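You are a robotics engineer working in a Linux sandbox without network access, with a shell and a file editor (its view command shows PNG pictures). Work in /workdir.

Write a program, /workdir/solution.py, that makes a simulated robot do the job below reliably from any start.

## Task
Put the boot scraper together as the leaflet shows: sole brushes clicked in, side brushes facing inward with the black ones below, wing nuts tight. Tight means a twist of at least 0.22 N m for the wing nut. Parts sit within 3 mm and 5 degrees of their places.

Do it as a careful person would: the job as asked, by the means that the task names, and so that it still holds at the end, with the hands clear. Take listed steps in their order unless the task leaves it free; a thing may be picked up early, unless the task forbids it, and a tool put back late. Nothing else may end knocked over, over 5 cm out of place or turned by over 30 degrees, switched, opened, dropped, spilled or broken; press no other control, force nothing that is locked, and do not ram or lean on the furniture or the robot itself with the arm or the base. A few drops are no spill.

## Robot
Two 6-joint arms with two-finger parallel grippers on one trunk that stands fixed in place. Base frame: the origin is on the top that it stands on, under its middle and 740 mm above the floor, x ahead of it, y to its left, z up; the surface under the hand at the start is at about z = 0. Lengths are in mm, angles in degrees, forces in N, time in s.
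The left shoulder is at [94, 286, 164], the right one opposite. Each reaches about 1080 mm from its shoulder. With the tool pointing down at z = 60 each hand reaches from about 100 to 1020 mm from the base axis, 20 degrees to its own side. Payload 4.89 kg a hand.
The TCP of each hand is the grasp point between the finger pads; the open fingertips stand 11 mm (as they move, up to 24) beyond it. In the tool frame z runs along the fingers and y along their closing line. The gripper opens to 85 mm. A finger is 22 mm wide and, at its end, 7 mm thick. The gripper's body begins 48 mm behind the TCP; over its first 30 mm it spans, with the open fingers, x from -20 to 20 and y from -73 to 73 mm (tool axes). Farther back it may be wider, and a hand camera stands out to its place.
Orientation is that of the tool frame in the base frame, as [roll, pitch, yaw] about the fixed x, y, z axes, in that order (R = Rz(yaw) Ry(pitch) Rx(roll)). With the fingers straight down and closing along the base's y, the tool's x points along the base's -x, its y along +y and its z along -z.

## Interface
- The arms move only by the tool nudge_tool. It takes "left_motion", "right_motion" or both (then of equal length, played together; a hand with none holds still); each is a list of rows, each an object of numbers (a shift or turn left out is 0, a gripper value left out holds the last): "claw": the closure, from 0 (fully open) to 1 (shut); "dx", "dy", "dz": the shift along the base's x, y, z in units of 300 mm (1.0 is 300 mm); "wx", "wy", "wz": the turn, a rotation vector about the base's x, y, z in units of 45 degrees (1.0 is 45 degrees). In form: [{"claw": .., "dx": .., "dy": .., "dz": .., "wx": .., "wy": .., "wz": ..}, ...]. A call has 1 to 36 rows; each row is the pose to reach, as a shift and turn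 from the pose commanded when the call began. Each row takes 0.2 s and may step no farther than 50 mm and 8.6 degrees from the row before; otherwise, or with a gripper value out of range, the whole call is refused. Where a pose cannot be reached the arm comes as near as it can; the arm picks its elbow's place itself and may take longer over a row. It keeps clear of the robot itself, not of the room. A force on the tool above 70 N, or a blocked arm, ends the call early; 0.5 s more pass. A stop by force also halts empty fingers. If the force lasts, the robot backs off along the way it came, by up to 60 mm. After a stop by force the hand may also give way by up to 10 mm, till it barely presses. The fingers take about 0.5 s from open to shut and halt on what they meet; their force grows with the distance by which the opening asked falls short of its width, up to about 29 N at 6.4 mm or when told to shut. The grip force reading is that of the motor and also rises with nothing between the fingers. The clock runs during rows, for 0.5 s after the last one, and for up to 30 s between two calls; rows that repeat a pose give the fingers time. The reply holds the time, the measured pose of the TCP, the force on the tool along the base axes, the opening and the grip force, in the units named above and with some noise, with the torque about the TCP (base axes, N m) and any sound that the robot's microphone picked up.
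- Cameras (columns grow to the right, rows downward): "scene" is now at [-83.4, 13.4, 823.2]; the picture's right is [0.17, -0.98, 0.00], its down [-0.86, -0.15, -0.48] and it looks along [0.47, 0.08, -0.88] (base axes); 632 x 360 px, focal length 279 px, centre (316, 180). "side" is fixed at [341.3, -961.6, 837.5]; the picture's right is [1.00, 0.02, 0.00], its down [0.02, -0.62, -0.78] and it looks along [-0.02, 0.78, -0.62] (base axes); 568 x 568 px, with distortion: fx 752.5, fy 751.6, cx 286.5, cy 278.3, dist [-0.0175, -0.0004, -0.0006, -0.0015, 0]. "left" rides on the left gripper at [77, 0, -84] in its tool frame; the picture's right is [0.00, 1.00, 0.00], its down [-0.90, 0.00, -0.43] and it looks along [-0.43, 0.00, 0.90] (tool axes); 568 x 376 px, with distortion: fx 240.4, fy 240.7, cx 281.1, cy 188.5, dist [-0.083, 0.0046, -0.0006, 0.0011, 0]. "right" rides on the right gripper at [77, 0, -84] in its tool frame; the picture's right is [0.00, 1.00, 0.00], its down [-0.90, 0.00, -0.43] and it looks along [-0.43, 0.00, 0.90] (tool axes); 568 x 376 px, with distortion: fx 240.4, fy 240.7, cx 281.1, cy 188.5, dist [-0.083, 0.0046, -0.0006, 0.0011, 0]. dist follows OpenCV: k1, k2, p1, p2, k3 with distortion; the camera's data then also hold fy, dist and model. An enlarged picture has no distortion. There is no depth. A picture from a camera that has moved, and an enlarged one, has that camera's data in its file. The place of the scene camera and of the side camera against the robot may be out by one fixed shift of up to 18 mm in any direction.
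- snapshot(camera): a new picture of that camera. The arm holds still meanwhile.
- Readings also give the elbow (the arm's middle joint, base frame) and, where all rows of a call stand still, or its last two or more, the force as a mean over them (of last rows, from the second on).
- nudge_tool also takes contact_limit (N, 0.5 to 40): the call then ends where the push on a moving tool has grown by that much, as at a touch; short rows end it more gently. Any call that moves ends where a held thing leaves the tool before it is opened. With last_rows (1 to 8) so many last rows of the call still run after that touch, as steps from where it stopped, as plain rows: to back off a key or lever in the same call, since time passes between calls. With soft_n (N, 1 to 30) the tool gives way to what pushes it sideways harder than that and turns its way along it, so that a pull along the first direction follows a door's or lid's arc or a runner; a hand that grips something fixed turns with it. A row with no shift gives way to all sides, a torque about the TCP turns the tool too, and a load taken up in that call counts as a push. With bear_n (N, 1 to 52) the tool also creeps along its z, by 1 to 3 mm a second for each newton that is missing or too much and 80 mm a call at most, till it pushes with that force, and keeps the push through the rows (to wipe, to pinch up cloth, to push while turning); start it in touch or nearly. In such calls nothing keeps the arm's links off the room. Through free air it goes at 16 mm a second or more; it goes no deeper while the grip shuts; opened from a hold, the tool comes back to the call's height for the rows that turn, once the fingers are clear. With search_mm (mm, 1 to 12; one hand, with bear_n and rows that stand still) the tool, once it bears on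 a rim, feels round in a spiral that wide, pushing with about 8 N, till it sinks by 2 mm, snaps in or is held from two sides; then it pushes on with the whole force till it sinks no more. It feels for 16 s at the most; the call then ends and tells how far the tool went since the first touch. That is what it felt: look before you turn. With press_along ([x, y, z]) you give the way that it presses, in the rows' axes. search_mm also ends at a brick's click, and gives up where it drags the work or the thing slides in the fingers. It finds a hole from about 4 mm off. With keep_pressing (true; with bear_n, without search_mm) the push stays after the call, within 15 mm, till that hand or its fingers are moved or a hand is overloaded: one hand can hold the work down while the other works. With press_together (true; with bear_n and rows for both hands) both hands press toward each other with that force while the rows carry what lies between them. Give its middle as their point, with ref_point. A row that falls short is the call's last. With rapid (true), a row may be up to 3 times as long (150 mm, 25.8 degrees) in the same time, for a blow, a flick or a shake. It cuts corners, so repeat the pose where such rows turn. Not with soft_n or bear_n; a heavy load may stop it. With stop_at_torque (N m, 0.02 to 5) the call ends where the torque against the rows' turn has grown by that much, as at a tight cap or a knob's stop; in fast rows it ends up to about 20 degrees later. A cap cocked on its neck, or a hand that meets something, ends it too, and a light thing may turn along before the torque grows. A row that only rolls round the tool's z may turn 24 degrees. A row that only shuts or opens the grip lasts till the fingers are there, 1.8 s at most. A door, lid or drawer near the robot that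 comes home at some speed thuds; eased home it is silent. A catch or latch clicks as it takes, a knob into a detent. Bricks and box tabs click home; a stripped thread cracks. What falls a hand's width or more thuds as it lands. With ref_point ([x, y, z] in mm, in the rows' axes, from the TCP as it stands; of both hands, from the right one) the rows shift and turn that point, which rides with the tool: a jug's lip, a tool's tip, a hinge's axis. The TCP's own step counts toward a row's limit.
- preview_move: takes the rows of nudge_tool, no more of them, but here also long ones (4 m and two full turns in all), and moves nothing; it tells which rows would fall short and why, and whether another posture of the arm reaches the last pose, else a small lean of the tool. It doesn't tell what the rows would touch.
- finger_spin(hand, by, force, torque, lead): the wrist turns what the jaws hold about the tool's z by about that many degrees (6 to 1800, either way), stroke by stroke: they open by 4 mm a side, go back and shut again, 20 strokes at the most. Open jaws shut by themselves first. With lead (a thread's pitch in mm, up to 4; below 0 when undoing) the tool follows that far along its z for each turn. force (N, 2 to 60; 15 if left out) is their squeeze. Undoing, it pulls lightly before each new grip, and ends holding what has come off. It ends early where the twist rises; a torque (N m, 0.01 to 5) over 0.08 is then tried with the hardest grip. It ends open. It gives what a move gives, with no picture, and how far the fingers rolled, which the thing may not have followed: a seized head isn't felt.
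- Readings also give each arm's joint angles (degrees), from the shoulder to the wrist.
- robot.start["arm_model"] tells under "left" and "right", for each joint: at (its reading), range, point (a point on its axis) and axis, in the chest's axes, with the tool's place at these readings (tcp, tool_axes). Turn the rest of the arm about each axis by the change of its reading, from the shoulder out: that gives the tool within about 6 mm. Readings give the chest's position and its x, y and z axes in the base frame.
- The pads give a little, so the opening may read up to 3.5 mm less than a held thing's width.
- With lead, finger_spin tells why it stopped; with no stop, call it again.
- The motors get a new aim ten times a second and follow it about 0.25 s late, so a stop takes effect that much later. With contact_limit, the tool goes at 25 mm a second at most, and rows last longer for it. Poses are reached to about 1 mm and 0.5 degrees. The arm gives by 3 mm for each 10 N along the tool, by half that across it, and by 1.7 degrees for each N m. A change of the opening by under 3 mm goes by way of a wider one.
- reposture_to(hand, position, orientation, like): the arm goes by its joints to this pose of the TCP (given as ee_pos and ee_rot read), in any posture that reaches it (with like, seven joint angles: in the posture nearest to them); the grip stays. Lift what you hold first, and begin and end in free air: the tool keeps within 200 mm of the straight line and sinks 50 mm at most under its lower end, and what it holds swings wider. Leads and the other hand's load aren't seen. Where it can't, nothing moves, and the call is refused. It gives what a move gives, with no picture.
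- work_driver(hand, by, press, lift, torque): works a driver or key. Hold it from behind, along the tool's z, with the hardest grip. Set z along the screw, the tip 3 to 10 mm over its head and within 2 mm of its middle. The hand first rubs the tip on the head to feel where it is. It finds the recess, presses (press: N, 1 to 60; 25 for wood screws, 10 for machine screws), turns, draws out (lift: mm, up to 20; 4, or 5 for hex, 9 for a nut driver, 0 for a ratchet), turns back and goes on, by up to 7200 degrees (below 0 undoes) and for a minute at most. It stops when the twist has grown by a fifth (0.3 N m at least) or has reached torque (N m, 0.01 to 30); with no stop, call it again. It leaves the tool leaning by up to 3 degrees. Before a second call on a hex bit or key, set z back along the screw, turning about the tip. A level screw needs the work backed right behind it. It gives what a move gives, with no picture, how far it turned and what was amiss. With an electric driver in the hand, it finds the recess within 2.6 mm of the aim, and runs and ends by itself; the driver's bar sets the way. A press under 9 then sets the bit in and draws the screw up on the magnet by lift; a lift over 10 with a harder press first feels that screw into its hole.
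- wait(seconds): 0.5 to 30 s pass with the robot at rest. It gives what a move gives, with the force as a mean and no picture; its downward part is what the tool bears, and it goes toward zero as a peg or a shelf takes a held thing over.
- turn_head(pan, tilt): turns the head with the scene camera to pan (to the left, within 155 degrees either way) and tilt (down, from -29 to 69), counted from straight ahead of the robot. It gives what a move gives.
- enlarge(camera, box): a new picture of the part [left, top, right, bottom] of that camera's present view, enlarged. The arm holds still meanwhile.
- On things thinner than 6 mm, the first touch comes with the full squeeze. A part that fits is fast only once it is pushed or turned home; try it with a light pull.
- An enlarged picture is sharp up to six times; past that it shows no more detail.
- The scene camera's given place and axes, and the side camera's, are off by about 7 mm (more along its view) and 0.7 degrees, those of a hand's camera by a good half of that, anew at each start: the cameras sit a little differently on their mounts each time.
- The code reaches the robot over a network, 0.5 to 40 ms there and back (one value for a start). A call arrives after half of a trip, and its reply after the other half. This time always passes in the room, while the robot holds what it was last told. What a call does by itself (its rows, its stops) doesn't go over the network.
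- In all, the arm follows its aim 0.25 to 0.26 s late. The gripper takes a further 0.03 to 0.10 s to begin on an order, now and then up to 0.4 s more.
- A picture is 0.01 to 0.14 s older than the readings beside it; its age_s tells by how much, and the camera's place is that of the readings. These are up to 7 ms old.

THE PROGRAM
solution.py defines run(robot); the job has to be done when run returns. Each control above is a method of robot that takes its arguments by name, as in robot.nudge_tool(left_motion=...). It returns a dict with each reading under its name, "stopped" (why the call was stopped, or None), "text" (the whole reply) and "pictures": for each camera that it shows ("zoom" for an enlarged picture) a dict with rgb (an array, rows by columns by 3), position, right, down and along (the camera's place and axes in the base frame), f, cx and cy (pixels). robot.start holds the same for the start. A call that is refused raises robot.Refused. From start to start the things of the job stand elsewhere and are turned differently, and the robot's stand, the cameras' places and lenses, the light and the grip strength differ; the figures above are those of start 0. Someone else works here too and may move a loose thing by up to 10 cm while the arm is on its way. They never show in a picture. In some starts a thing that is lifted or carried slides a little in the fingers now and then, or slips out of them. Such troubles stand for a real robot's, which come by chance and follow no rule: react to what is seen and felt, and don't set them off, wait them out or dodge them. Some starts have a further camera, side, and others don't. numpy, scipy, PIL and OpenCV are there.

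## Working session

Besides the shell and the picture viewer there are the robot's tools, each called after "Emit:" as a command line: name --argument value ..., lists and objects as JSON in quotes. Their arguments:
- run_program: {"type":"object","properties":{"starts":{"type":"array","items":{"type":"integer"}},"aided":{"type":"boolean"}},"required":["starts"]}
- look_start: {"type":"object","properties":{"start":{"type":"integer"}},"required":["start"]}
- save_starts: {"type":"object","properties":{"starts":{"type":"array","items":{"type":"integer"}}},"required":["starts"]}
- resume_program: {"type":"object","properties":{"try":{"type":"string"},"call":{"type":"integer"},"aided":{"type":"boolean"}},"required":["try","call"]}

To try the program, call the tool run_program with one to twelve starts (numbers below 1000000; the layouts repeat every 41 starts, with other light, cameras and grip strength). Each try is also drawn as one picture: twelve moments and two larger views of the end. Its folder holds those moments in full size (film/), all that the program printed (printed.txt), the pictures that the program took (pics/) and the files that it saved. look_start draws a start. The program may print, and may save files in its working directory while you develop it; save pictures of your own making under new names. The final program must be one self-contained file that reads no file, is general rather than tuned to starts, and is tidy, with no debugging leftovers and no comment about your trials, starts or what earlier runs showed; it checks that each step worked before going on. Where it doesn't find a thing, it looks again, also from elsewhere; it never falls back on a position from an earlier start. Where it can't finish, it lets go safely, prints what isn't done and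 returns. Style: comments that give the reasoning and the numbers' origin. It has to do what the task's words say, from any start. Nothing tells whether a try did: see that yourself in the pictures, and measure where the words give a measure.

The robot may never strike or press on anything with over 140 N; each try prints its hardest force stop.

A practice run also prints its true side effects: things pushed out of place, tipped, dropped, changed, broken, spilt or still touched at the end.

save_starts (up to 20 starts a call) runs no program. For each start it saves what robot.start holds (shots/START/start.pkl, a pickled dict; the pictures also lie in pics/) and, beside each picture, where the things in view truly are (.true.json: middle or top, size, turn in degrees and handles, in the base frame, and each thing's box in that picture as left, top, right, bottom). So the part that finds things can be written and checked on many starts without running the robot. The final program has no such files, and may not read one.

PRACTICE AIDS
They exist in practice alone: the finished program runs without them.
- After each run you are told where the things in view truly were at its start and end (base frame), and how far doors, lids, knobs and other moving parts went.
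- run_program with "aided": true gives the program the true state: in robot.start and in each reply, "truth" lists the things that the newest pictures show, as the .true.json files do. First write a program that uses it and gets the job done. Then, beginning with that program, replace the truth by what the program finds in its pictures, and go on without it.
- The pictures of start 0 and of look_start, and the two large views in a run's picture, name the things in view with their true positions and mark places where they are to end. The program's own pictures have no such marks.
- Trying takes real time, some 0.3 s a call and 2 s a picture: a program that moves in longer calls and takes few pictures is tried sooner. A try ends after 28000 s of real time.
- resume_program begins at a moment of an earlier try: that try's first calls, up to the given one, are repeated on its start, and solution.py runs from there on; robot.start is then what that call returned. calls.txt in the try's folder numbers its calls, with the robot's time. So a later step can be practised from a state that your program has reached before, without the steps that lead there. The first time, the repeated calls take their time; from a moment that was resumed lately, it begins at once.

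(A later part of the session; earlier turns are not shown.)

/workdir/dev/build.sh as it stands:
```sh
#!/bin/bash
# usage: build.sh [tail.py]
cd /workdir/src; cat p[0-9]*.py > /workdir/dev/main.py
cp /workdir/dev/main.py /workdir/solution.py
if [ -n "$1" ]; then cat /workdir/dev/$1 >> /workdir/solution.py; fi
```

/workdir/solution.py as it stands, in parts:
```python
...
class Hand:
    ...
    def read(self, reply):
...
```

```bash
cd /workdir/src; cat p91_handle.py p92_job.py; cat ../dev/util.py
```

```text
# ---------------------------------------------------------------- handling parts

def pick_up(grip, part):
    hand, room = grip.hand, grip.hand.room
    hand.travel(at_height(grip.pose(part), TRAVEL_Z), grip.opening)
    if not hand.creep(grip.pose(part) + lift(LOOK_RISE)):
        raise PartLost(f"something is in the way over the {part.kind.name}", part)
    seen = inspect(hand, part, exact=grip.local is grip.level or part.kind is not SOLE)  # bristles hide its edges at a slant
    room.loose = [seen if other is part else other for other in room.loose]
    pose = grip.pose(seen)
    if way_down_gap(hand, pose, grip.opening, room.boxes(without=seen))[0] <= 0:
        raise Trouble(f"the {part.kind.name} needs another grip")
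    try:
        hand.settle(pose + lift(part.kind.height + 4), 1.0)
        hand.settle(pose)
        hand.hold(1, 0)
        if abs(hand.width - grip.width) > 4:
            raise Trouble(f"the fingers did not close on the {part.kind.name}")
    except Trouble as trouble:
        hand.shunned.append(pose)
        raise PartLost(str(trouble), seen) from trouble
    room.loose = [other for other in room.loose if other is not seen]
    # The pads centre the part and line it up; only its place along them is left to chance.
    along = (hand.pose - pose)[:2] @ heading(seen.yaw + grip.local[5]) * heading(grip.local[5])
    error = np.r_[along, hand.pose[2] - pose[2], 0, 0, 0]
    hand.grip = replace(grip, local=grip.level + error)
    if not grip.local[3:5].any():
        along, across, _, fit = seen_in_hand(hand)
        if fit > LEAST_FIT[part.kind]:
            hand.grip.local[:2] -= along * heading(grip.local[5])
            # What shows beside the middle between the pads is an error of the camera's place.
            hand.camera.mount[0] -= 0.5 * np.clip(across, -1, 1) * (part.kind is not SOLE)
    hand.lift_out()


def seen_in_hand(hand):
    """Where the carried part shows, against where it is taken to be: along, across, turn and fit."""
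    part = hand.grip.part(hand.pose)
    seen = measure(hand.zoom(part.corners(8)), part, OUTLINES[part.kind], (5, 3), TURN_REACH[part.kind])
    return np.r_[(seen.xy - part.xy) @ about_z(hand.pose[5])[:2, :2], seen.yaw - part.yaw, seen.score]


def put_down(hand, places=None):
    """Puts the carried part on the table, where it can be taken up well for one of the places."""
    room, early_touches = hand.room, []
    for _ in range(4):
        spot = best_spot(hand.grip, places) or best_spot(hand.grip, None)
        if spot is None:
            break
        pose = hand.grip.pose(spot)
        hand.travel(at_height(pose, TRAVEL_Z))
        if hand.creep(pose + lift(15), 4):
            hand.follow([pose + lift(height) for height in np.arange(14, -10, -1)], contact_limit=3)
        early = hand.pose[2] - pose[2]
        # A part that hangs low or askew in the fingers touches early too, but at any spot alike.
        if early < 14 or any(abs(early - other) < 8 for other in early_touches):
            hand.sink(pose[2] + 2, 5)
            hand.let_go()
            hand.rise()
            room.loose.append(replace(spot, score=1.0))
            return
        early_touches.append(early)
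        room.clutter.append(spot.box())
        hand.rise()
    raise Trouble(f"there is no room to put the {hand.grip.kind.name} down")


def set_aside(hands, parts, places=None):
    """Moves the part that is easiest to get at to a better spot. Tells if any could be got at."""
    picks = [(grip, part) for part in parts for hand in hands for grip in clear_grips(hand, part, upright=False)[:1]]
    if picks:
        grip, part = min(picks, key=lambda pick: pick[0].cost)
        pick_up(grip, part)
        put_down(grip.hand, places)
    return bool(picks)


def pull_base(hands):
    """Pulls the base by a stud, as little as will do, if the arms cannot work at all its places."""
    room = hands[0].room
    base = room.base
    for distance, stud in itertools.product((20, 32, 45, 70, 100), STUDS):
        # A pull straight away from the middle does not turn the base.
        goal = replace(base, xy=base.points([*(distance * stud / norm(stud)), 0])[:2])
        if box_distance(goal.corners(), room.furniture() + room.clutter).min() > 3 and not out_of_reach(hands, goal, 8):
            break
    else:
        raise Trouble("there is no place for the base at which the arms can work")
    swept = [replace(base, xy=xy).box() for xy in np.linspace(base.xy, goal.xy, 4)]
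    in_the_way = [part for part in room.loose if box_distance(on_table(part.spine()[:, :2]), swept).min() < part.kind.width / 2 + 5]
    if in_the_way:
        room.clutter += swept
        try:
            if not set_aside(hands, in_the_way):
                raise Trouble("a part that cannot be got at lies in the way of the base")
        finally:
            room.clutter = [shape for shape in room.clutter if shape not in swept]
        return

    # Half way up the stud the fingertips are above the soles, and the palm is above the stud's top.
    stack = [place.z + place.kind.height for place in room.filled if place.kind in (SLEEVE, BLACK, YELLOW)]
    z = max([50] + stack) + 2 + fingertip(8)
    ways = [(min(way_down_gap(hand, hand.arm.unwound([make_pose(at.points([*stud, 0]), z, yaw) for at in (base, goal)]),
                              30, room.furniture())), hand, yaw) for hand in hands for yaw in ANY_YAW]
    # Best of all, a finger pushes the stud with its face.
    pull = (goal.xy - base.xy) / distance
    gap, hand, yaw = max(ways, key=lambda way: min(way[0], 20) - 8 * abs(pull @ heading(way[2])))
    if gap < GRIP_GAP:
        raise Trouble("the base cannot be got at")
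    locate_base(hand, hand.arm.unwound(make_pose(base.points([*stud, 0]), TRAVEL_Z, yaw)))
    if norm(room.base.xy - base.xy) < 5:
        pose = hand.arm.unwound(make_pose(room.base.points([*stud, 0]), z, yaw))
        hand.travel(at_height(pose, TRAVEL_Z), 30)
        hand.settle(at_height(pose, STUD_TOP + 30), 1.0)
        hand.settle(pose)
        hand.hold(1, 0)
        start = hand.pose
        hand.line(start + np.r_[goal.xy - base.xy + 4 * pull, 2, 0, 0, 0], step=2)  # 25 N, under which the arm gives by 4
        hand.aim = hand.pose
        hand.hold(1, 30)
        room.base = replace(room.base, xy=room.base.xy + (hand.pose - start)[:2])
        hand.rise()
        locate_base(hand, hand.aim)


# ---------------------------------------------------------------- fitting parts

# Height of a part's underside just before it meets the base: fences 19, slots 33, studs 100.4.
ENTRY = {SOLE: 23.0, BAR: 36.0, **dict.fromkeys((SLEEVE, BLACK, YELLOW, NUT), STUD_TOP + 3)}
# A part that shows farther than this from its place in the fingers is gripped anew. Sleeves find their way anyhow.
MOST_SLIDE = {SOLE: 2.5, BAR: 1.2, SLEEVE: 4.0, BLACK: 1.2, YELLOW: 1.2, NUT: 1.8}
PITCH = 1.25  # of the M8 studs
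TIGHT = 0.38  # N m; 0.22 is asked, a reading strays by 0.05, and the thread bears 0.9


def line_up(hand, place, yaw):
    """Takes the carried part to just above its place, and returns the pose at which it is home."""
    room = hand.room
    locate_base(hand, at_height(hand.grip.pose(place.on(room.base, yaw)), TRAVEL_Z))
    home = hand.grip.pose(place.on(room.base, yaw))
    if way_down_gap(hand, home, place.kind.opening, room.furniture())[0] <= 0:
        raise Trouble("the base has moved out of this hand's reach")
    if stride(at_height(home, TRAVEL_Z) - hand.aim) > 10:
        hand.travel(at_height(home, TRAVEL_Z))
    entry = home + lift(ENTRY[place.kind] - place.z)
    hand.settle(entry + lift(6), 1.0)
    if abs(seen_in_hand(hand)[0]) > MOST_SLIDE[place.kind]:
        raise Trouble(f"the {place.kind.name} has slid in the fingers")
    hand.settle(entry)
    return home


def click_in(hand, home):
    """A sole brush snaps in under 8 N, or under 16 N if its ramps have to guide it."""
    hand.heard = ""
    for force in (2, 5, 10, 16):
        hand.hold(6, bear_n=force)
        if force >= 10 and hand.heard.rfind("snap") > hand.heard.rfind("pop"):
            return hand.pose[2] < home[2] + 5
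    return False


def slide_in(hand, home):
    """Lowers a long part into its slots or over its studs. Where it catches, it is tried a little aside."""
    way = 1
    for attempt, shift in enumerate([(0, 0), (1, 0), (-1, 0), (0, 1), (0, -1), (2, 0), (-2, 0)]):
        if attempt:
            aside = about_z(home[5])[:2, :2] @ shift * 0.9 * way
            hand.settle(np.r_[home[:2] + aside, hand.pose[2] + 2.5, home[3:]])
        # 3 N on one end would turn it in the fingers; the last edge to catch on lies 20 below the first.
        past = max(home[2], home[2] + ENTRY[hand.grip.kind] - hand.grip.part(home).z - 28)
        if hand.sink(past, 2.2) < 2 and hand.sink(home[2], 4) < 2:
            return True
        if not attempt:  # away from the end that the moment shows to bear
            way = np.sign(hand.moment[:2] @ heading(home[5] + 90)) or 1
    return False


def thread_on(hand):
    """Lowers a sleeve until the gripper's body, 48 behind the TCP, is just over the stud."""
    end = STUD_TOP - 48 + 3
    for width in (2, 3, 4):
        if hand.sink(end, 5) < 2:
            return True
        hand.hold(2, bear_n=5, search_mm=width)
    return hand.sink(end, 5) < 2


def start_nut(hand):
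    """Sets the nut on the stud's tip and gives it half a turn, which takes up the thread."""
    hand.hold(10, bear_n=2.5)
    nut = hand.grip.part(hand.pose)
    hand.follow([hand.grip.pose(replace(nut, yaw=nut.yaw - 22.5 * i)) for i in range(1, 9)], bear_n=3, stop_at_torque=0.3)
    return hand.tug()


def tighten(hand, first):
    """Turns the started nut down in strokes of half a turn, each from the pose first, until it is tight."""
    for stroke in range(1, 19):
        start = first - lift(stroke * PITCH / 2)
        hand.hold(1, 50)  # wider than the wings
        hand.roll(start[5] - hand.aim[5])
        hand.settle(start, 0.8)
        hand.hold(1, 0)
        if hand.width < NUT.width - 5:
            raise PartLost("the wing nut is not between the fingers", Thing(NUT, first[:2], 0))
        if hand.roll(-180, PITCH / 2, stop_at_torque=0.2):
            continue
        twists = [0]
        while hand.aim[5] > start[5] - 180:  # at rest the reading is a mean, and a true one
            hand.follow([hand.aim - [0, 0, 0, 0, 0, 5]] * 4)
            twists.append(hand.moment[2])
            if np.mean(twists[-2:]) > TIGHT:
                if stroke < 7:  # it has 6.5 mm to go, which is ten strokes
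                    raise Trouble("the wing nut binds before it is down")
                return
    raise Trouble("the wing nut does not get tight")


def fit(hand, place, yaw):
    room, kind = hand.room, place.kind
    home = line_up(hand, place, yaw)
    entry = hand.aim
    if kind is SOLE:
        done = click_in(hand, home)
    elif kind is NUT:
        done = start_nut(hand)
    else:
        done = thread_on(hand) if kind is SLEEVE else slide_in(hand, home)
    if not done:
        raise Trouble(f"the {kind.name} did not go home")
    if kind is NUT:
        nut = hand.grip.part(hand.pose)
        first = make_pose(nut.xy, STUD_TOP - 0.9 + hand.grip.local[2], entry[5])
        hand.grip = None
        tighten(hand, first)
        hand.hold(1, 50)
    else:
        hand.let_go()
    room.filled.append(place)
    hand.rise()

# ---------------------------------------------------------------- the job

def advance(hands, places):
    """Fits a part at one of the places, or does what has to be done before that."""
    room, kind = hands[0].room, places[0].kind
    parts = [part for part in room.loose if part.kind is kind]
    if out_of_reach(hands, room.base, GRIP_GAP if room.filled else 5):
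        pull_base(hands)
    elif not parts:
        search(hands, kind)
    elif way := best_fitting(hands, parts, places):
        grip, part, place, yaw = way
        pick_up(grip, part)
        fit(grip.hand, place, yaw)
    elif not set_aside(hands, parts, places):
        neighbours = [other for other in room.loose for part in parts
                      if other.kind is not kind and box_distance(other.spine(), [part.box()]).min() < 70]
        if not set_aside(hands, neighbours):
            raise PartLost(f"no {kind.name} can be got at", parts[0])


def free_hands(hands):
    """Gets both hands empty and into free air."""
    for hand in hands:
        if hand.grip is None and hand.aim[2] < TRAVEL_Z - 5:
            hand.let_go()
        hand.rise()
        if hand.grip is not None:
            put_down(hand)


def recover(hands, trouble):
    """Frees the hands and looks for what has gone astray."""
    room = hands[0].room
    free_hands(hands)
    if isinstance(trouble, BaseLost):
        room.base = find_base(room, looks(hands, [room.base.xy] + stations(room))) or room.base
    if isinstance(trouble, PartLost):
        room.loose = [part for part in room.loose if part is not trouble.part]
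        room.let_downs.append(trouble.part)
        search(hands, trouble.part.kind, trouble.part.xy)


def assemble(hands):
    room, trouble = hands[0].room, None
    for places in STEPS:
        for _ in range(10 + 5 * len(places)):
            empty = [place for place in places if place not in room.filled]
            if not empty:
                break
            try:
                if trouble is not None:
                    recover(hands, trouble)
                trouble = None
                advance(hands, empty)
            except Trouble as newest:
                print(f"{newest}; trying again")
                trouble = newest
        else:
            raise Trouble(f"too many tries for the {places[0].kind.name}")


def run(robot):
    room = Room()
    hands = left, right = Hand(robot, "left", room), Hand(robot, "right", room)
    left.other, right.other = right, left
    try:
        survey(hands)
        assemble(hands)
        print("The boot scraper is put together.")
    except Trouble as trouble:
        undone = [place.kind.name for place in room.empty_places()]
        print(f"Stopped: {trouble}. Not fitted: {', '.join(undone)}.")
    free_hands(hands)
    for hand in hands:
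        hand.park()
import numpy as np, cv2, pickle, json, glob, os
from scipy.spatial.transform import Rotation as Rot
def project(pic,P):
    P=np.atleast_2d(P)-pic['position']
    z=P@pic['along']; x=P@pic['right']/z; y=P@pic['down']/z
    bad=z<=0
    if 'dist' in pic and pic['dist'] is not None:
        k1,k2,p1,p2,k3=pic['dist']; r2=x*x+y*y; g=1+k1*r2+k2*r2*r2; bad|=r2>3.5
        x,y=x*g+2*p1*x*y+p2*(r2+2*x*x), y*g+p1*(r2+2*y*y)+2*p2*x*y
    o=np.c_[pic['f']*x+pic['cx'],pic.get('fy',pic['f'])*y+pic['cy']]; o[bad]=-1e4
    return o
def rays(pic,uv):
    uv=np.atleast_2d(np.array(uv,float))
    K=np.array([[pic['f'],0,pic['cx']],[0,pic.get('fy',pic['f']),pic['cy']],[0,0,1]])
    n=cv2.undistortPointsIter(uv[:,None],K,np.array(pic.get('dist',np.zeros(5)),float),None,None,(3,40,1e-9))[:,0]
    return n[:,:1]*pic['right']+n[:,1:]*pic['down']+pic['along']
def onplane(pic,uv,z):
    d=rays(pic,uv); return pic['position']+d*((z-pic['position'][2])/d[:,2:])
def ortho(pic,x0,x1,y0,y1,res,z=0):
    xs=np.arange(x1,x0,-res); ys=np.arange(y1,y0,-res)
    X,Y=np.meshgrid(xs,ys,indexing='ij')
    uv=project(pic,np.c_[X.ravel(),Y.ravel(),np.full(X.size,z)]).reshape(*X.shape,2).astype(np.float32)
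    return cv2.remap(pic['rgb'],uv[...,0],uv[...,1],cv2.INTER_LINEAR)
def loadpic(path):
    d=json.load(open(path[:-4]+'.json'))
    d={k:(np.array(v,float) if isinstance(v,list) else v) for k,v in d.items()}
    d['rgb']=cv2.imread(path)[:,:,::-1].copy(); return d
def start(s): return pickle.load(open(f'/workdir/shots/{s}/start.pkl','rb'))
def truth(s):
    T={}
    for f in glob.glob(f'/workdir/shots/{s}/pics/*.true.json'):
        for t in json.load(open(f))['things']: T[(t['name'],tuple(t['centre']))]=t
    return list(T.values())
def grid(ims,n,size=None):
    if size: ims=[cv2.resize(i,size,interpolation=cv2.INTER_AREA) for i in ims]
    ims=[np.dstack([i]*3) if i.ndim==2 else i for i in ims]
    while len(ims)%n: ims.append(np.zeros_like(ims[0]))
    return np.vstack([np.hstack(ims[i:i+n]) for i in range(0,len(ims),n)])
def save(name,im): cv2.imwrite('/workdir/v/'+name+'.png',im[:,:,::-1] if im.ndim==3 else im)
def unpack(d,cams):
    import main as M
    p=M.Picture.__new__(M.Picture)
    p.rgb=cv2.imdecode(d['img'],1); p.camera=cams[d['side']]
    p.given_place,p.given_axes,p.focal,p.centre,p.distortion=d['place'],d['axes'],d['focal'],d['centre'],d['dist']
    p.hidden=np.unpackbits(d['hidden'])[:p.rgb.shape[0]*p.rgb.shape[1]].reshape(p.rgb.shape[:2])
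    p.meta=d; return p
NAMES={'sole brush':'SOLE','scraper bar':'BAR','spacer sleeve':'SLEEVE','stiff side brush':'BLACK','soft side brush':'YELLOW','wing nut':'NUT','scraper base':'BASE'}
def thing_of(t):
    import main as M
    k=getattr(M,NAMES[t['name']])
    return M.Thing(k,np.array(t['centre'][:2],float),t['yaw']-(90 if k in (M.SOLE,M.BLACK,M.YELLOW) else 0),t['foot_top_z'][0])
def load(path):
    import main as M
    D=pickle.load(open(path,'rb')); cams={'left':M.Camera(),'right':M.Camera()}
    P=[unpack(d,cams) for d in D['pics']]
    for p in P:
        if p.meta['tag']=='first': M.learn_table_tint(p)
    things=[]
    for t in D['truth']:
        t=thing_of(t)
        if not any(o.kind is t.kind and np.linalg.norm(o.xy-t.xy)<10 for o in things): things.append(t)
    return P,things,cams
def world(s):
    import main as M
    d=pickle.load(open('/workdir/dev/rooms.pkl','rb'))[s]; room=M.Room(); room.corner,room.fixtures,room.clutter=d['corner'],d['fixtures'],d['clutter']
    K={k.name:k for k in list(M.KIT)+[M.BASE]}; T=[M.Thing(K[n],xy,yaw) for n,xy,yaw in d['things']]
    room.base=[t for t in T if t.kind is M.BASE][0]; room.loose=[t for t in T if t.kind is not M.BASE]
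    class R: pass
    R.start=start(s); R.start.setdefault('text','')
    L,Rr=M.Hand(R,'left',room),M.Hand(R,'right',room); L.other,Rr.other=Rr,L
    return room,(L,Rr)
def run_pics(run):
    import main as M
    K={k.name:k for k in list(M.KIT)+[M.BASE]}; out=[]
    for d in pickle.load(open(f'/workdir/runs/{run}/data.pkl','rb')):
        cam=M.Camera(); cam.mount=d['mount']; cam.table_tint=d['tint']; p=unpack(d,{d['side']:cam})
        for key in('base','held','arg'):
            v=d.get(key); setattr(p,key,M.Thing(K[v[0]],v[1],v[2],v[3]) if isinstance(v,tuple) else v)
        p.tag,p.n,p.pose=d['tag'],d['n'],d['pose']; out.append(p)
    return out
def drawn(p,thing=None,outline=None,text=''):
    import main as M
    im=p.rgb.copy(); im[p.hidden>0]=im[p.hidden>0]*.7+[0,0,40]
    if thing is not None:
        for u in p.project(thing.points((outline or M.OUTLINES[thing.kind]).edges[:,:3])): cv2.circle(im,tuple(np.round(u).astype(int)),1,(255,0,0),-1)
    cv2.putText(im,'%d %s'%(p.n,text),(5,20),0,.7,(255,255,0),2); return im
def replay_room(run,s):
    import main as M
    P=run_pics(run); room,H=world(s); L=[p for p in P if p.tag=='look_down'][:16]
    last={p.meta['side']:p.camera.mount for p in P}
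    for p in L: p.camera.mount=last[p.meta['side']]
    views=[(L[i].arg,L[i:i+2]) for i in range(0,len(L),2)]
    room.base=[p for p in P if p.tag=='inspect'][0].base; room.loose=[]; room.clutter=[]
    plan=M.map_table(room,views)
    for v in views: M.note_parts(room,*v)
    room.clutter=M.clutter(plan,room.boxes())
    return room,H
```

```bash
cd /workdir; dev/build.sh tail_log.py; python -c "import ast;ast.parse(open('solution.py').read())"; nproc; free -g; ls runs
```

```text
2
               total        used        free      shared  buff/cache   available
Mem:               3           0           3           0           0           3
Swap:              0           0           0
002_start0
003_start0
004_start0
004_start2
004_start6
005_start0
006_start0
007_start0
008_start0
009_start0
010_start0
011_start0
012_start0
012_start18
013_start1
013_start12
013_start14
013_start16
013_start17
013_start2
013_start3
013_start4
013_start5
013_start6
013_start7
013_start9
016_start3
017_start0
018_start1
018_start2
018_start3
018_start4
018_start5
018_start6
018_start7
018_start8
019_start1
019_start10
019_start11
019_start12
019_start2
019_start3
019_start5
019_start7
019_start8
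019_start9
```

Emit:
run_program --starts '[2,3,5,9,11,12,13,14,15,16,17,18]' --aided true

```text
start 2: the program ran to its end; ended at 913 s after 641 calls; force stops 0; side effects: none; picture: runs/020_start2/film.png
truly, at the start (base frame, mm): scraper base middle [316.0, 83.0, 50.0], turned -89.0 degrees; scraper bar middle [484.0, 16.0, 21.0], turned -93.0 degrees; stiff side brush middle [362.0, 257.0, 13.0], turned -84.0 degrees; soft side brush middle [419.0, 384.0, 13.0], turned 83.0 degrees; stiff side brush middle [336.0, -169.0, 13.0], turned 90.0 degrees; soft side brush middle [325.0, -98.0, 13.0], turned 90.0 degrees; spacer sleeve middle [615.0, 374.0, 14.0], turned 40.0 degrees; spacer sleeve middle [611.0, 451.0, 14.0], turned 27.0 degrees; spacer sleeve middle [581.0, -172.0, 14.0], turned 74.0 degrees; spacer sleeve middle [462.0, -98.0, 14.0], turned -1.0 degrees; sole brush middle [248.0, 438.0, 18.0], turned -41.0 degrees; sole brush middle [364.0, -263.0, 18.0], turned -79.0 degrees; wing nut middle [467.0, 156.0, 10.0], turned 128.0 degrees; wing nut middle [341.0, 487.0, 10.0], turned -101.0 degrees; wing nut middle [547.0, -285.0, 10.0], turned -6.0 degrees; wing nut middle [500.0, -237.0, 10.0], turned -44.0 degrees
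truly, at the end (base frame, mm): scraper base middle [316.0, 83.0, 50.0], turned -89.0 degrees; scraper bar middle [484.0, 16.0, 21.0], turned -93.0 degrees; stiff side brush middle [362.0, 257.0, 13.0], turned -84.0 degrees; soft side brush middle [419.0, 384.0, 13.0], turned 83.0 degrees; stiff side brush middle [336.0, -169.0, 13.0], turned 90.0 degrees; soft side brush middle [325.0, -98.0, 13.0], turned 90.0 degrees; spacer sleeve middle [615.0, 374.0, 14.0], turned 40.0 degrees; spacer sleeve middle [611.0, 451.0, 14.0], turned 27.0 degrees; spacer sleeve middle [581.0, -172.0, 14.0], turned 74.0 degrees; spacer sleeve middle [462.0, -98.0, 14.0], turned -1.0 degrees; sole brush middle [336.0, 114.0, 31.0], turned -89.0 degrees; sole brush middle [336.0, 52.0, 32.0], turned -89.0 degrees; wing nut middle [467.0, 156.0, 10.0], turned 128.0 degrees; wing nut middle [341.0, 487.0, 10.0], turned -101.0 degrees; wing nut middle [547.0, -285.0, 10.0], turned -6.0 degrees; wing nut middle [500.0, -237.0, 10.0], turned -44.0 degrees
the sole brush did not go home; trying again
the sole brush has slipped out of the fingers; trying again
Stopped: too many tries for the sole brush. Not fitted: sole brush, scraper bar, sleeve, sleeve, sleeve, sleeve, black side brush, black side brush, yellow side brush, yellow side brush, wing nut, wing nut, wing nut, wing nut.

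start 3: the program ran to its end; ended at 1363 s after 844 calls; force stops 0; side effects: none; picture: runs/020_start3/film.png
truly, at the start (base frame, mm): scraper base middle [309.0, 378.0, 50.0], turned -88.0 degrees; scraper bar middle [463.0, 461.0, 21.0], turned -72.0 degrees; stiff side brush middle [275.0, 558.0, 13.0], turned -92.0 degrees; soft side brush middle [364.0, 650.0, 13.0], turned -101.0 degrees; stiff side brush middle [383.0, 103.0, 13.0], turned -91.0 degrees; soft side brush middle [228.0, 185.0, 13.0], turned 85.0 degrees; spacer sleeve middle [255.0, 781.0, 14.0], turned 41.0 degrees; spacer sleeve middle [232.0, 717.0, 14.0], turned 131.0 degrees; spacer sleeve middle [361.0, 163.0, 14.0], turned 44.0 degrees; spacer sleeve middle [506.0, 94.0, 14.0], turned -9.0 degrees; sole brush middle [423.0, 776.0, 18.0], turned -68.0 degrees; sole brush middle [347.0, 29.0, 18.0], turned -101.0 degrees; wing nut middle [494.0, 581.0, 10.0], turned -108.0 degrees; wing nut middle [123.0, 612.0, 10.0], turned -24.0 degrees; wing nut middle [400.0, 214.0, 10.0], turned 106.0 degrees; wing nut middle [634.0, 100.0, 10.0], turned -83.0 degrees
truly, at the end (base frame, mm): scraper base middle [322.0, 403.0, 50.0], turned -87.0 degrees; scraper bar middle [241.0, 399.0, 34.0], turned -87.0 degrees; stiff side brush middle [340.0, 322.0, 54.0], turned 92.0 degrees; soft side brush middle [332.0, 486.0, 80.0], turned -87.0 degrees; stiff side brush middle [333.0, 485.0, 54.0], turned -87.0 degrees; soft side brush middle [339.0, 321.0, 80.0], turned 93.0 degrees; spacer sleeve middle [282.0, 496.0, 27.0], turned 41.0 degrees; spacer sleeve middle [382.0, 500.0, 27.0], turned 130.0 degrees; spacer sleeve middle [390.0, 311.0, 27.0], turned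 55.0 degrees; spacer sleeve middle [290.0, 306.0, 27.0], turned -5.0 degrees; sole brush middle [344.0, 373.0, 31.0], turned -88.0 degrees; sole brush middle [341.0, 435.0, 31.0], turned -87.0 degrees; wing nut middle [391.0, 311.0, 103.0], turned 61.0 degrees; wing nut middle [282.0, 496.0, 103.0], turned 48.0 degrees; wing nut middle [381.0, 501.0, 103.0], turned -19.0 degrees; wing nut middle [291.0, 306.0, 103.0], turned -120.0 degrees
the hand met something; trying again
The boot scraper is put together.

start 5: the program ran to its end; ended at 1299 s after 804 calls; force stops 0; side effects: none; picture: runs/020_start5/film.png
truly, at the start (base frame, mm): scraper base middle [354.0, 284.0, 50.0], turned -90.0 degrees; scraper bar middle [570.0, 591.0, 21.0], turned -7.0 degrees; stiff side brush middle [349.0, 454.0, 13.0], turned -86.0 degrees; soft side brush middle [387.0, 543.0, 13.0], turned -84.0 degrees; stiff side brush middle [233.0, 14.0, 13.0], turned -101.0 degrees; soft side brush middle [334.0, 107.0, 13.0], turned 95.0 degrees; spacer sleeve middle [355.0, 664.0, 14.0], turned 173.0 degrees; spacer sleeve middle [221.0, 694.0, 14.0], turned 126.0 degrees; spacer sleeve middle [497.0, 329.0, 14.0], turned 2.0 degrees; spacer sleeve middle [430.0, -38.0, 14.0], turned -84.0 degrees; sole brush middle [208.0, 559.0, 18.0], turned -96.0 degrees; sole brush middle [290.0, -81.0, 18.0], turned -87.0 degrees; wing nut middle [493.0, 261.0, 10.0], turned -177.0 degrees; wing nut middle [570.0, 658.0, 10.0], turned 24.0 degrees; wing nut middle [486.0, 32.0, 10.0], turned 147.0 degrees; wing nut middle [553.0, 0.0, 10.0], turned -112.0 degrees
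truly, at the end (base frame, mm): scraper base middle [353.0, 285.0, 50.0], turned -90.0 degrees; scraper bar middle [271.0, 285.0, 34.0], turned -90.0 degrees; stiff side brush middle [367.0, 202.0, 54.0], turned 90.0 degrees; soft side brush middle [367.0, 367.0, 80.0], turned -89.0 degrees; stiff side brush middle [367.0, 366.0, 54.0], turned -89.0 degrees; soft side brush middle [367.0, 202.0, 80.0], turned 90.0 degrees; spacer sleeve middle [317.0, 189.0, 27.0], turned 178.0 degrees; spacer sleeve middle [316.0, 380.0, 27.0], turned 76.0 degrees; spacer sleeve middle [417.0, 190.0, 27.0], turned 4.0 degrees; spacer sleeve middle [416.0, 380.0, 27.0], turned -78.0 degrees; sole brush middle [373.0, 254.0, 31.0], turned 90.0 degrees; sole brush middle [373.0, 316.0, 31.0], turned -90.0 degrees; wing nut middle [317.0, 189.0, 103.0], turned 3.0 degrees; wing nut middle [316.0, 379.0, 103.0], turned -118.0 degrees; wing nut middle [417.0, 190.0, 103.0], turned 1.0 degrees; wing nut middle [416.0, 380.0, 103.0], turned 63.0 degrees
the sole brush is not where it was; trying again
The boot scraper is put together.

start 9: the program ran to its end; ended at 1131 s after 633 calls; force stops 0; side effects: bs side10 is still touched; picture: runs/020_start9/film.png
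truly, at the start (base frame, mm): scraper base middle [260.0, 125.0, 50.0], turned -89.0 degrees; scraper bar middle [388.0, 175.0, 21.0], turned -92.0 degrees; stiff side brush middle [269.0, 333.0, 13.0], turned -86.0 degrees; soft side brush middle [280.0, 457.0, 13.0], turned -119.0 degrees; stiff side brush middle [286.0, -128.0, 13.0], turned 92.0 degrees; soft side brush middle [242.0, -49.0, 13.0], turned 96.0 degrees; spacer sleeve middle [448.0, 154.0, 14.0], turned -115.0 degrees; spacer sleeve middle [443.0, 98.0, 14.0], turned -65.0 degrees; spacer sleeve middle [562.0, -198.0, 14.0], turned -161.0 degrees; spacer sleeve middle [543.0, -152.0, 14.0], turned -104.0 degrees; sole brush middle [549.0, 467.0, 18.0], turned -63.0 degrees; sole brush middle [298.0, -235.0, 18.0], turned -90.0 degrees; wing nut middle [396.0, 492.0, 10.0], turned 130.0 degrees; wing nut middle [393.0, 312.0, 10.0], turned 72.0 degrees; wing nut middle [441.0, 46.0, 10.0], turned -80.0 degrees; wing nut middle [361.0, -63.0, 10.0], turned -127.0 degrees
truly, at the end (base frame, mm): scraper base middle [257.0, 125.0, 50.0], turned -89.0 degrees; scraper bar middle [176.0, 124.0, 34.0], turned -89.0 degrees; stiff side brush middle [270.0, 206.0, 54.0], turned -89.0 degrees; soft side brush middle [269.0, 207.0, 96.0], turned -89.0 degrees; stiff side brush middle [273.0, 43.0, 54.0], turned 91.0 degrees; soft side brush middle [272.0, 44.0, 80.0], turned 91.0 degrees; spacer sleeve middle [322.0, 31.0, 27.0], turned -112.0 degrees; spacer sleeve middle [222.0, 29.0, 27.0], turned -57.0 degrees; spacer sleeve middle [320.0, 221.0, 27.0], turned -171.0 degrees; spacer sleeve middle [220.0, 219.0, 27.0], turned -78.0 degrees; sole brush middle [277.0, 156.0, 31.0], turned -89.0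 degrees; sole brush middle [278.0, 94.0, 31.0], turned 91.0 degrees; wing nut middle [396.0, 492.0, 10.0], turned 130.0 degrees; wing nut middle [393.0, 312.0, 10.0], turned 72.0 degrees; wing nut middle [441.0, 46.0, 10.0], turned -80.0 degrees; wing nut middle [361.0, -63.0, 10.0], turned -127.0 degrees
the fingers did not close on the sole brush; trying again
the hand met something; trying again
the black side brush has slid in the fingers; trying again
the hand met something; trying again
the yellow side brush has slipped out of the fingers; trying again
the yellow side brush has slid in the fingers; trying again
the hand met something; trying again

start 11: the program ran to its end; ended at 609 s after 361 calls; force stops 0; side effects: none; picture: runs/020_start11/film.png
truly, at the start (base frame, mm): scraper base middle [275.0, 130.0, 50.0], turned -90.0 degrees; scraper bar middle [438.0, 198.0, 21.0], turned -82.0 degrees; stiff side brush middle [222.0, 313.0, 13.0], turned -93.0 degrees; soft side brush middle [275.0, 391.0, 13.0], turned -90.0 degrees; stiff side brush middle [288.0, -141.0, 13.0], turned 90.0 degrees; soft side brush middle [274.0, -55.0, 13.0], turned -90.0 degrees; spacer sleeve middle [398.0, 478.0, 14.0], turned 140.0 degrees; spacer sleeve middle [571.0, 384.0, 14.0], turned 16.0 degrees; spacer sleeve middle [436.0, 91.0, 14.0], turned -104.0 degrees; spacer sleeve middle [429.0, -34.0, 14.0], turned 132.0 degrees; sole brush middle [265.0, 503.0, 18.0], turned -42.0 degrees; sole brush middle [239.0, -227.0, 18.0], turned -97.0 degrees; wing nut middle [414.0, 300.0, 10.0], turned -61.0 degrees; wing nut middle [507.0, 514.0, 10.0], turned 83.0 degrees; wing nut middle [447.0, -110.0, 10.0], turned 72.0 degrees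; wing nut middle [357.0, -278.0, 10.0], turned 78.0 degrees
truly, at the end (base frame, mm): scraper base middle [275.0, 130.0, 50.0], turned -90.0 degrees; scraper bar middle [193.0, 130.0, 34.0], turned -90.0 degrees; stiff side brush middle [222.0, 313.0, 13.0], turned -93.0 degrees; soft side brush middle [275.0, 391.0, 13.0], turned -90.0 degrees; stiff side brush middle [288.0, -141.0, 13.0], turned 90.0 degrees; soft side brush middle [274.0, -55.0, 13.0], turned -90.0 degrees; spacer sleeve middle [339.0, 36.0, 27.0], turned 145.0 degrees; spacer sleeve middle [571.0, 384.0, 14.0], turned 16.0 degrees; spacer sleeve middle [239.0, 36.0, 27.0], turned -115.0 degrees; spacer sleeve middle [338.0, 225.0, 27.0], turned 130.0 degrees; sole brush middle [295.0, 99.0, 31.0], turned -90.0 degrees; sole brush middle [295.0, 161.0, 31.0], turned 90.0 degrees; wing nut middle [414.0, 300.0, 10.0], turned -61.0 degrees; wing nut middle [507.0, 514.0, 10.0], turned 83.0 degrees; wing nut middle [447.0, -110.0, 10.0], turned 72.0 degrees; wing nut middle [357.0, -278.0, 10.0], turned 78.0 degrees
the sole brush did not go home; trying again
the sole brush has slipped out of the fingers; trying again
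the hand met something; trying again
the sleeve is not where it was; trying again
the sleeve is not where it was; trying again
no sleeve can be got at; trying again
the sleeve is not where it was; trying again

start 12: the program ran to its end; ended at 1448 s after 911 calls; force stops 0; side effects: none; picture: runs/020_start12/film.png
truly, at the start (base frame, mm): scraper base middle [302.0, 278.0, 50.0], turned -91.0 degrees; scraper bar middle [477.0, 243.0, 21.0], turned 103.0 degrees; stiff side brush middle [317.0, 472.0, 13.0], turned -89.0 degrees; soft side brush middle [323.0, 544.0, 13.0], turned -90.0 degrees; stiff side brush middle [322.0, 16.0, 13.0], turned 87.0 degrees; soft side brush middle [276.0, 101.0, 13.0], turned 92.0 degrees; spacer sleeve middle [386.0, 677.0, 14.0], turned -46.0 degrees; spacer sleeve middle [607.0, 527.0, 14.0], turned -129.0 degrees; spacer sleeve middle [433.0, 120.0, 14.0], turned -176.0 degrees; spacer sleeve middle [519.0, -5.0, 14.0], turned 133.0 degrees; sole brush middle [366.0, 616.0, 18.0], turned -101.0 degrees; sole brush middle [312.0, -86.0, 18.0], turned -94.0 degrees; wing nut middle [253.0, 696.0, 10.0], turned -96.0 degrees; wing nut middle [521.0, 622.0, 10.0], turned 8.0 degrees; wing nut middle [615.0, 8.0, 10.0], turned -172.0 degrees; wing nut middle [449.0, -61.0, 10.0], turned 81.0 degrees
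truly, at the end (base frame, mm): scraper base middle [310.0, 265.0, 50.0], turned -91.0 degrees; scraper bar middle [229.0, 267.0, 34.0], turned 89.0 degrees; stiff side brush middle [327.0, 346.0, 54.0], turned -91.0 degrees; soft side brush middle [326.0, 346.0, 80.0], turned -91.0 degrees; stiff side brush middle [322.0, 183.0, 54.0], turned 88.0 degrees; soft side brush middle [323.0, 182.0, 80.0], turned 89.0 degrees; spacer sleeve middle [372.0, 168.0, 27.0], turned -29.0 degrees; spacer sleeve middle [272.0, 171.0, 27.0], turned -174.0 degrees; spacer sleeve middle [377.0, 358.0, 27.0], turned 131.0 degrees; sole brush middle [329.0, 233.0, 31.0], turned -91.0 degrees; sole brush middle [331.0, 295.0, 31.0], turned -91.0 degrees; wing nut middle [372.0, 168.0, 103.0], turned 65.0 degrees; wing nut middle [272.0, 170.0, 103.0], turned -103.0 degrees; wing nut middle [277.0, 360.0, 103.0], turned 72.0 degrees; wing nut middle [377.0, 358.0, 103.0], turned -107.0 degrees
the fingers did not close on the sleeve; trying again
The boot scraper is put together.

start 13: the program ran to its end; ended at 1341 s after 859 calls; force stops 0; side effects: none; picture: runs/020_start13/film.png
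truly, at the start (base frame, mm): scraper base middle [287.0, 76.0, 50.0], turned -94.0 degrees; scraper bar middle [470.0, 81.0, 21.0], turned -93.0 degrees; stiff side brush middle [276.0, 255.0, 13.0], turned -92.0 degrees; soft side brush middle [271.0, 345.0, 13.0], turned -94.0 degrees; stiff side brush middle [297.0, -177.0, 13.0], turned 92.0 degrees; soft side brush middle [288.0, -99.0, 13.0], turned 91.0 degrees; spacer sleeve middle [484.0, 458.0, 14.0], turned 64.0 degrees; spacer sleeve middle [526.0, 334.0, 14.0], turned 125.0 degrees; spacer sleeve middle [520.0, -226.0, 14.0], turned 60.0 degrees; spacer sleeve middle [439.0, -144.0, 14.0], turned 161.0 degrees; sole brush middle [325.0, 416.0, 18.0], turned -90.0 degrees; sole brush middle [254.0, -273.0, 18.0], turned -77.0 degrees; wing nut middle [649.0, 354.0, 10.0], turned 161.0 degrees; wing nut middle [377.0, 487.0, 10.0], turned 154.0 degrees; wing nut middle [394.0, -263.0, 10.0], turned -96.0 degrees; wing nut middle [448.0, -206.0, 10.0], turned 56.0 degrees
truly, at the end (base frame, mm): scraper base middle [287.0, 76.0, 50.0], turned -94.0 degrees; scraper bar middle [205.0, 82.0, 34.0], turned -94.0 degrees; stiff side brush middle [306.0, 157.0, 54.0], turned -94.0 degrees; soft side brush middle [306.0, 158.0, 80.0], turned -94.0 degrees; stiff side brush middle [295.0, -7.0, 54.0], turned 86.0 degrees; soft side brush middle [295.0, -7.0, 80.0], turned 86.0 degrees; spacer sleeve middle [344.0, -23.0, 27.0], turned 47.0 degrees; spacer sleeve middle [243.0, -16.0, 27.0], turned 108.0 degrees; spacer sleeve middle [357.0, 166.0, 27.0], turned 62.0 degrees; spacer sleeve middle [257.0, 173.0, 27.0], turned 168.0 degrees; sole brush middle [309.0, 106.0, 31.0], turned -94.0 degrees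; sole brush middle [304.0, 44.0, 31.0], turned 86.0 degrees; wing nut middle [670.0, 379.0, 7.0], turned 155.0 degrees; wing nut middle [244.0, -16.0, 103.0], turned 149.0 degrees; wing nut middle [344.0, -23.0, 103.0], turned 56.0 degrees; wing nut middle [357.0, 167.0, 103.0], turned -82.0 degrees
the sole brush has slid in the fingers; trying again
the scraper bar has slid in the fingers; trying again
the black side brush has slid in the fingers; trying again
the wing nut has slipped out of the fingers; trying again
the wing nut is not where it was; trying again
no wing nut can be got at; trying again
no wing nut can be got at; trying again

start 14: the program ran to its end; ended at 1260 s after 799 calls; force stops 0; side effects: none; picture: runs/020_start14/film.png
truly, at the start (base frame, mm): scraper base middle [250.0, 89.0, 50.0], turned -1.0 degrees; scraper bar middle [464.0, 301.0, 21.0], turned 108.0 degrees; stiff side brush middle [338.0, 245.0, 13.0], turned -85.0 degrees; soft side brush middle [274.0, 351.0, 13.0], turned -91.0 degrees; stiff side brush middle [325.0, -181.0, 13.0], turned 90.0 degrees; soft side brush middle [282.0, -83.0, 13.0], turned 77.0 degrees; spacer sleeve middle [394.0, -81.0, 14.0], turned 87.0 degrees; spacer sleeve middle [590.0, 348.0, 14.0], turned -26.0 degrees; spacer sleeve middle [474.0, -189.0, 14.0], turned -126.0 degrees; spacer sleeve middle [293.0, -299.0, 14.0], turned -30.0 degrees; sole brush middle [265.0, 467.0, 18.0], turned 116.0 degrees; sole brush middle [568.0, -253.0, 18.0], turned -79.0 degrees; wing nut middle [452.0, 176.0, 10.0], turned -54.0 degrees; wing nut middle [468.0, 42.0, 10.0], turned 164.0 degrees; wing nut middle [470.0, -123.0, 10.0], turned 105.0 degrees; wing nut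 middle [432.0, -283.0, 10.0], turned -130.0 degrees
truly, at the end (base frame, mm): scraper base middle [277.0, 79.0, 50.0], turned 0.0 degrees; scraper bar middle [278.0, -3.0, 34.0], turned 180.0 degrees; stiff side brush middle [195.0, 94.0, 54.0], turned -1.0 degrees; soft side brush middle [360.0, 93.0, 80.0], turned 180.0 degrees; stiff side brush middle [359.0, 93.0, 54.0], turned 180.0 degrees; soft side brush middle [196.0, 93.0, 80.0], turned 0.0 degrees; spacer sleeve middle [372.0, 42.0, 27.0], turned 85.0 degrees; spacer sleeve middle [372.0, 143.0, 27.0], turned -20.0 degrees; spacer sleeve middle [182.0, 42.0, 27.0], turned -128.0 degrees; spacer sleeve middle [183.0, 144.0, 27.0], turned -38.0 degrees; sole brush middle [246.0, 99.0, 31.0], turned -180.0 degrees; sole brush middle [308.0, 99.0, 31.0], turned 0.0 degrees; wing nut middle [373.0, 142.0, 103.0], turned 88.0 degrees; wing nut middle [182.0, 43.0, 103.0], turned -38.0 degrees; wing nut middle [372.0, 42.0, 103.0], turned -98.0 degrees; wing nut middle [183.0, 143.0, 103.0], turned 14.0 degrees
the hand met something; trying again
The boot scraper is put together.

start 15: the program ran to its end; ended at 1276 s after 827 calls; force stops 0; side effects: none; picture: runs/020_start15/film.png
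truly, at the start (base frame, mm): scraper base middle [261.0, 136.0, 50.0], turned -94.0 degrees; scraper bar middle [425.0, 182.0, 21.0], turned -88.0 degrees; stiff side brush middle [275.0, 308.0, 13.0], turned -90.0 degrees; soft side brush middle [289.0, 380.0, 13.0], turned -91.0 degrees; stiff side brush middle [257.0, -131.0, 13.0], turned 92.0 degrees; soft side brush middle [282.0, -37.0, 13.0], turned 88.0 degrees; spacer sleeve middle [442.0, 16.0, 14.0], turned 34.0 degrees; spacer sleeve middle [466.0, 437.0, 14.0], turned 39.0 degrees; spacer sleeve middle [399.0, -135.0, 14.0], turned -37.0 degrees; spacer sleeve middle [593.0, -197.0, 14.0], turned 173.0 degrees; sole brush middle [406.0, 354.0, 18.0], turned -2.0 degrees; sole brush middle [287.0, -221.0, 18.0], turned 109.0 degrees; wing nut middle [484.0, 488.0, 10.0], turned 109.0 degrees; wing nut middle [389.0, 485.0, 10.0], turned 34.0 degrees; wing nut middle [437.0, -54.0, 10.0], turned -19.0 degrees; wing nut middle [447.0, -144.0, 10.0], turned -114.0 degrees
truly, at the end (base frame, mm): scraper base middle [260.0, 136.0, 50.0], turned -94.0 degrees; scraper bar middle [179.0, 141.0, 34.0], turned -94.0 degrees; stiff side brush middle [280.0, 216.0, 54.0], turned -94.0 degrees; soft side brush middle [280.0, 217.0, 80.0], turned -94.0 degrees; stiff side brush middle [268.0, 54.0, 54.0], turned 87.0 degrees; soft side brush middle [268.0, 53.0, 80.0], turned 86.0 degrees; spacer sleeve middle [330.0, 226.0, 27.0], turned 23.0 degrees; spacer sleeve middle [231.0, 233.0, 27.0], turned 34.0 degrees; spacer sleeve middle [318.0, 37.0, 27.0], turned -34.0 degrees; spacer sleeve middle [218.0, 44.0, 27.0], turned 174.0 degrees; sole brush middle [282.0, 166.0, 31.0], turned 86.0 degrees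; sole brush middle [278.0, 104.0, 31.0], turned 86.0 degrees; wing nut middle [231.0, 233.0, 103.0], turned -126.0 degrees; wing nut middle [318.0, 37.0, 103.0], turned 173.0 degrees; wing nut middle [218.0, 43.0, 103.0], turned 172.0 degrees; wing nut middle [330.0, 227.0, 103.0], turned 127.0 degrees
the black side brush has slipped out of the fingers; trying again
the yellow side brush has slid in the fingers; trying again
The boot scraper is put together.

start 16: the program ran to its end; ended at 1390 s after 839 calls; force stops 0; side effects: none; picture: runs/020_start16/film.png
truly, at the start (base frame, mm): scraper base middle [299.0, 174.0, 50.0], turned 172.0 degrees; scraper bar middle [470.0, 154.0, 21.0], turned -92.0 degrees; stiff side brush middle [290.0, 348.0, 13.0], turned -81.0 degrees; soft side brush middle [298.0, 431.0, 13.0], turned 91.0 degrees; stiff side brush middle [322.0, -79.0, 13.0], turned 93.0 degrees; soft side brush middle [270.0, 5.0, 13.0], turned 96.0 degrees; spacer sleeve middle [453.0, 328.0, 14.0], turned -58.0 degrees; spacer sleeve middle [367.0, 604.0, 14.0], turned 27.0 degrees; spacer sleeve middle [502.0, -160.0, 14.0], turned 82.0 degrees; spacer sleeve middle [482.0, -85.0, 14.0], turned -110.0 degrees; sole brush middle [251.0, 553.0, 18.0], turned 40.0 degrees; sole brush middle [310.0, -165.0, 18.0], turned 90.0 degrees; wing nut middle [473.0, 470.0, 10.0], turned 55.0 degrees; wing nut middle [570.0, 493.0, 10.0], turned -115.0 degrees; wing nut middle [615.0, -108.0, 10.0], turned 5.0 degrees; wing nut middle [428.0, -9.0, 10.0], turned -146.0 degrees
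truly, at the end (base frame, mm): scraper base middle [299.0, 174.0, 50.0], turned 172.0 degrees; scraper bar middle [311.0, 254.0, 34.0], turned -8.0 degrees; stiff side brush middle [216.0, 172.0, 54.0], turned -8.0 degrees; soft side brush middle [215.0, 171.0, 80.0], turned -8.0 degrees; stiff side brush middle [378.0, 149.0, 54.0], turned 172.0 degrees; soft side brush middle [378.0, 148.0, 80.0], turned 172.0 degrees; spacer sleeve middle [197.0, 123.0, 27.0], turned -61.0 degrees; spacer sleeve middle [210.0, 222.0, 27.0], turned -111.0 degrees; spacer sleeve middle [383.0, 97.0, 27.0], turned 85.0 degrees; spacer sleeve middle [398.0, 196.0, 27.0], turned -110.0 degrees; sole brush middle [265.0, 158.0, 31.0], turned 172.0 degrees; sole brush middle [327.0, 150.0, 31.0], turned 172.0 degrees; wing nut middle [196.0, 123.0, 103.0], turned -134.0 degrees; wing nut middle [384.0, 97.0, 103.0], turned 36.0 degrees; wing nut middle [210.0, 222.0, 103.0], turned 159.0 degrees; wing nut middle [398.0, 196.0, 103.0], turned 71.0 degrees
the sole brush has slid in the fingers; trying again
the sole brush has slid in the fingers; trying again
the sole brush has slid in the fingers; trying again
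The boot scraper is put together.

start 17: the program ran to its end; ended at 1316 s after 828 calls; force stops 0; side effects: none; picture: runs/020_start17/film.png
truly, at the start (base frame, mm): scraper base middle [303.0, 83.0, 50.0], turned -88.0 degrees; scraper bar middle [430.0, 172.0, 21.0], turned -91.0 degrees; stiff side brush middle [313.0, 269.0, 13.0], turned -90.0 degrees; soft side brush middle [293.0, 388.0, 13.0], turned -85.0 degrees; stiff side brush middle [164.0, -131.0, 13.0], turned -92.0 degrees; soft side brush middle [359.0, -124.0, 13.0], turned 122.0 degrees; spacer sleeve middle [275.0, 449.0, 14.0], turned 108.0 degrees; spacer sleeve middle [478.0, 170.0, 14.0], turned 150.0 degrees; spacer sleeve middle [447.0, -27.0, 14.0], turned 1.0 degrees; spacer sleeve middle [559.0, -171.0, 14.0], turned 78.0 degrees; sole brush middle [611.0, 413.0, 18.0], turned 34.0 degrees; sole brush middle [425.0, -263.0, 18.0], turned -72.0 degrees; wing nut middle [370.0, 465.0, 10.0], turned 79.0 degrees; wing nut middle [487.0, 343.0, 10.0], turned -179.0 degrees; wing nut middle [221.0, -320.0, 10.0], turned 53.0 degrees; wing nut middle [621.0, -260.0, 10.0], turned -138.0 degrees
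truly, at the end (base frame, mm): scraper base middle [303.0, 83.0, 50.0], turned -88.0 degrees; scraper bar middle [222.0, 81.0, 34.0], turned -88.0 degrees; stiff side brush middle [314.0, 165.0, 54.0], turned -88.0 degrees; soft side brush middle [314.0, 166.0, 80.0], turned -88.0 degrees; stiff side brush middle [321.0, 2.0, 54.0], turned 92.0 degrees; soft side brush middle [320.0, 1.0, 80.0], turned 92.0 degrees; spacer sleeve middle [371.0, -9.0, 27.0], turned 109.0 degrees; spacer sleeve middle [264.0, 177.0, 27.0], turned 151.0 degrees; spacer sleeve middle [364.0, 180.0, 27.0], turned -2.0 degrees; spacer sleeve middle [271.0, -13.0, 27.0], turned 81.0 degrees; sole brush middle [322.0, 115.0, 31.0], turned -88.0 degrees; sole brush middle [324.0, 53.0, 31.0], turned -88.0 degrees; wing nut middle [371.0, -9.0, 103.0], turned -113.0 degrees; wing nut middle [271.0, -13.0, 103.0], turned 1.0 degrees; wing nut middle [264.0, 177.0, 103.0], turned 167.0 degrees; wing nut middle [364.0, 180.0, 103.0], turned 9.0 degrees
The boot scraper is put together.

start 18: the program ran to its end; ended at 1269 s after 832 calls; force stops 0; side effects: none; picture: runs/020_start18/film.png
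truly, at the start (base frame, mm): scraper base middle [285.0, 388.0, 50.0], turned -96.0 degrees; scraper bar middle [442.0, 369.0, 21.0], turned -84.0 degrees; stiff side brush middle [209.0, 599.0, 13.0], turned -105.0 degrees; soft side brush middle [553.0, 717.0, 13.0], turned 132.0 degrees; stiff side brush middle [321.0, 120.0, 13.0], turned 83.0 degrees; soft side brush middle [336.0, 203.0, 13.0], turned 87.0 degrees; spacer sleeve middle [432.0, 268.0, 14.0], turned 149.0 degrees; spacer sleeve middle [322.0, 571.0, 14.0], turned -121.0 degrees; spacer sleeve middle [432.0, 575.0, 14.0], turned 95.0 degrees; spacer sleeve middle [505.0, 72.0, 14.0], turned -117.0 degrees; sole brush middle [255.0, 687.0, 18.0], turned -83.0 degrees; sole brush middle [234.0, 10.0, 18.0], turned -91.0 degrees; wing nut middle [424.0, 690.0, 10.0], turned 177.0 degrees; wing nut middle [325.0, 800.0, 10.0], turned 104.0 degrees; wing nut middle [463.0, 54.0, 10.0], turned -107.0 degrees; wing nut middle [461.0, 122.0, 10.0], turned -140.0 degrees
truly, at the end (base frame, mm): scraper base middle [312.0, 419.0, 50.0], turned -96.0 degrees; scraper bar middle [231.0, 428.0, 34.0], turned -96.0 degrees; stiff side brush middle [334.0, 499.0, 54.0], turned -96.0 degrees; soft side brush middle [335.0, 500.0, 80.0], turned -96.0 degrees; stiff side brush middle [316.0, 336.0, 54.0], turned 83.0 degrees; soft side brush middle [316.0, 336.0, 80.0], turned 84.0 degrees; spacer sleeve middle [266.0, 329.0, 27.0], turned 141.0 degrees; spacer sleeve middle [386.0, 507.0, 27.0], turned -138.0 degrees; spacer sleeve middle [286.0, 517.0, 27.0], turned 94.0 degrees; spacer sleeve middle [364.0, 319.0, 27.0], turned -116.0 degrees; sole brush middle [335.0, 448.0, 31.0], turned -97.0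 degrees; sole brush middle [328.0, 386.0, 31.0], turned -96.0 degrees; wing nut middle [386.0, 507.0, 103.0], turned -36.0 degrees; wing nut middle [265.0, 329.0, 103.0], turned 55.0 degrees; wing nut middle [365.0, 318.0, 103.0], turned 39.0 degrees; wing nut middle [286.0, 518.0, 103.0], turned -7.0 degrees
The boot scraper is put together.
```

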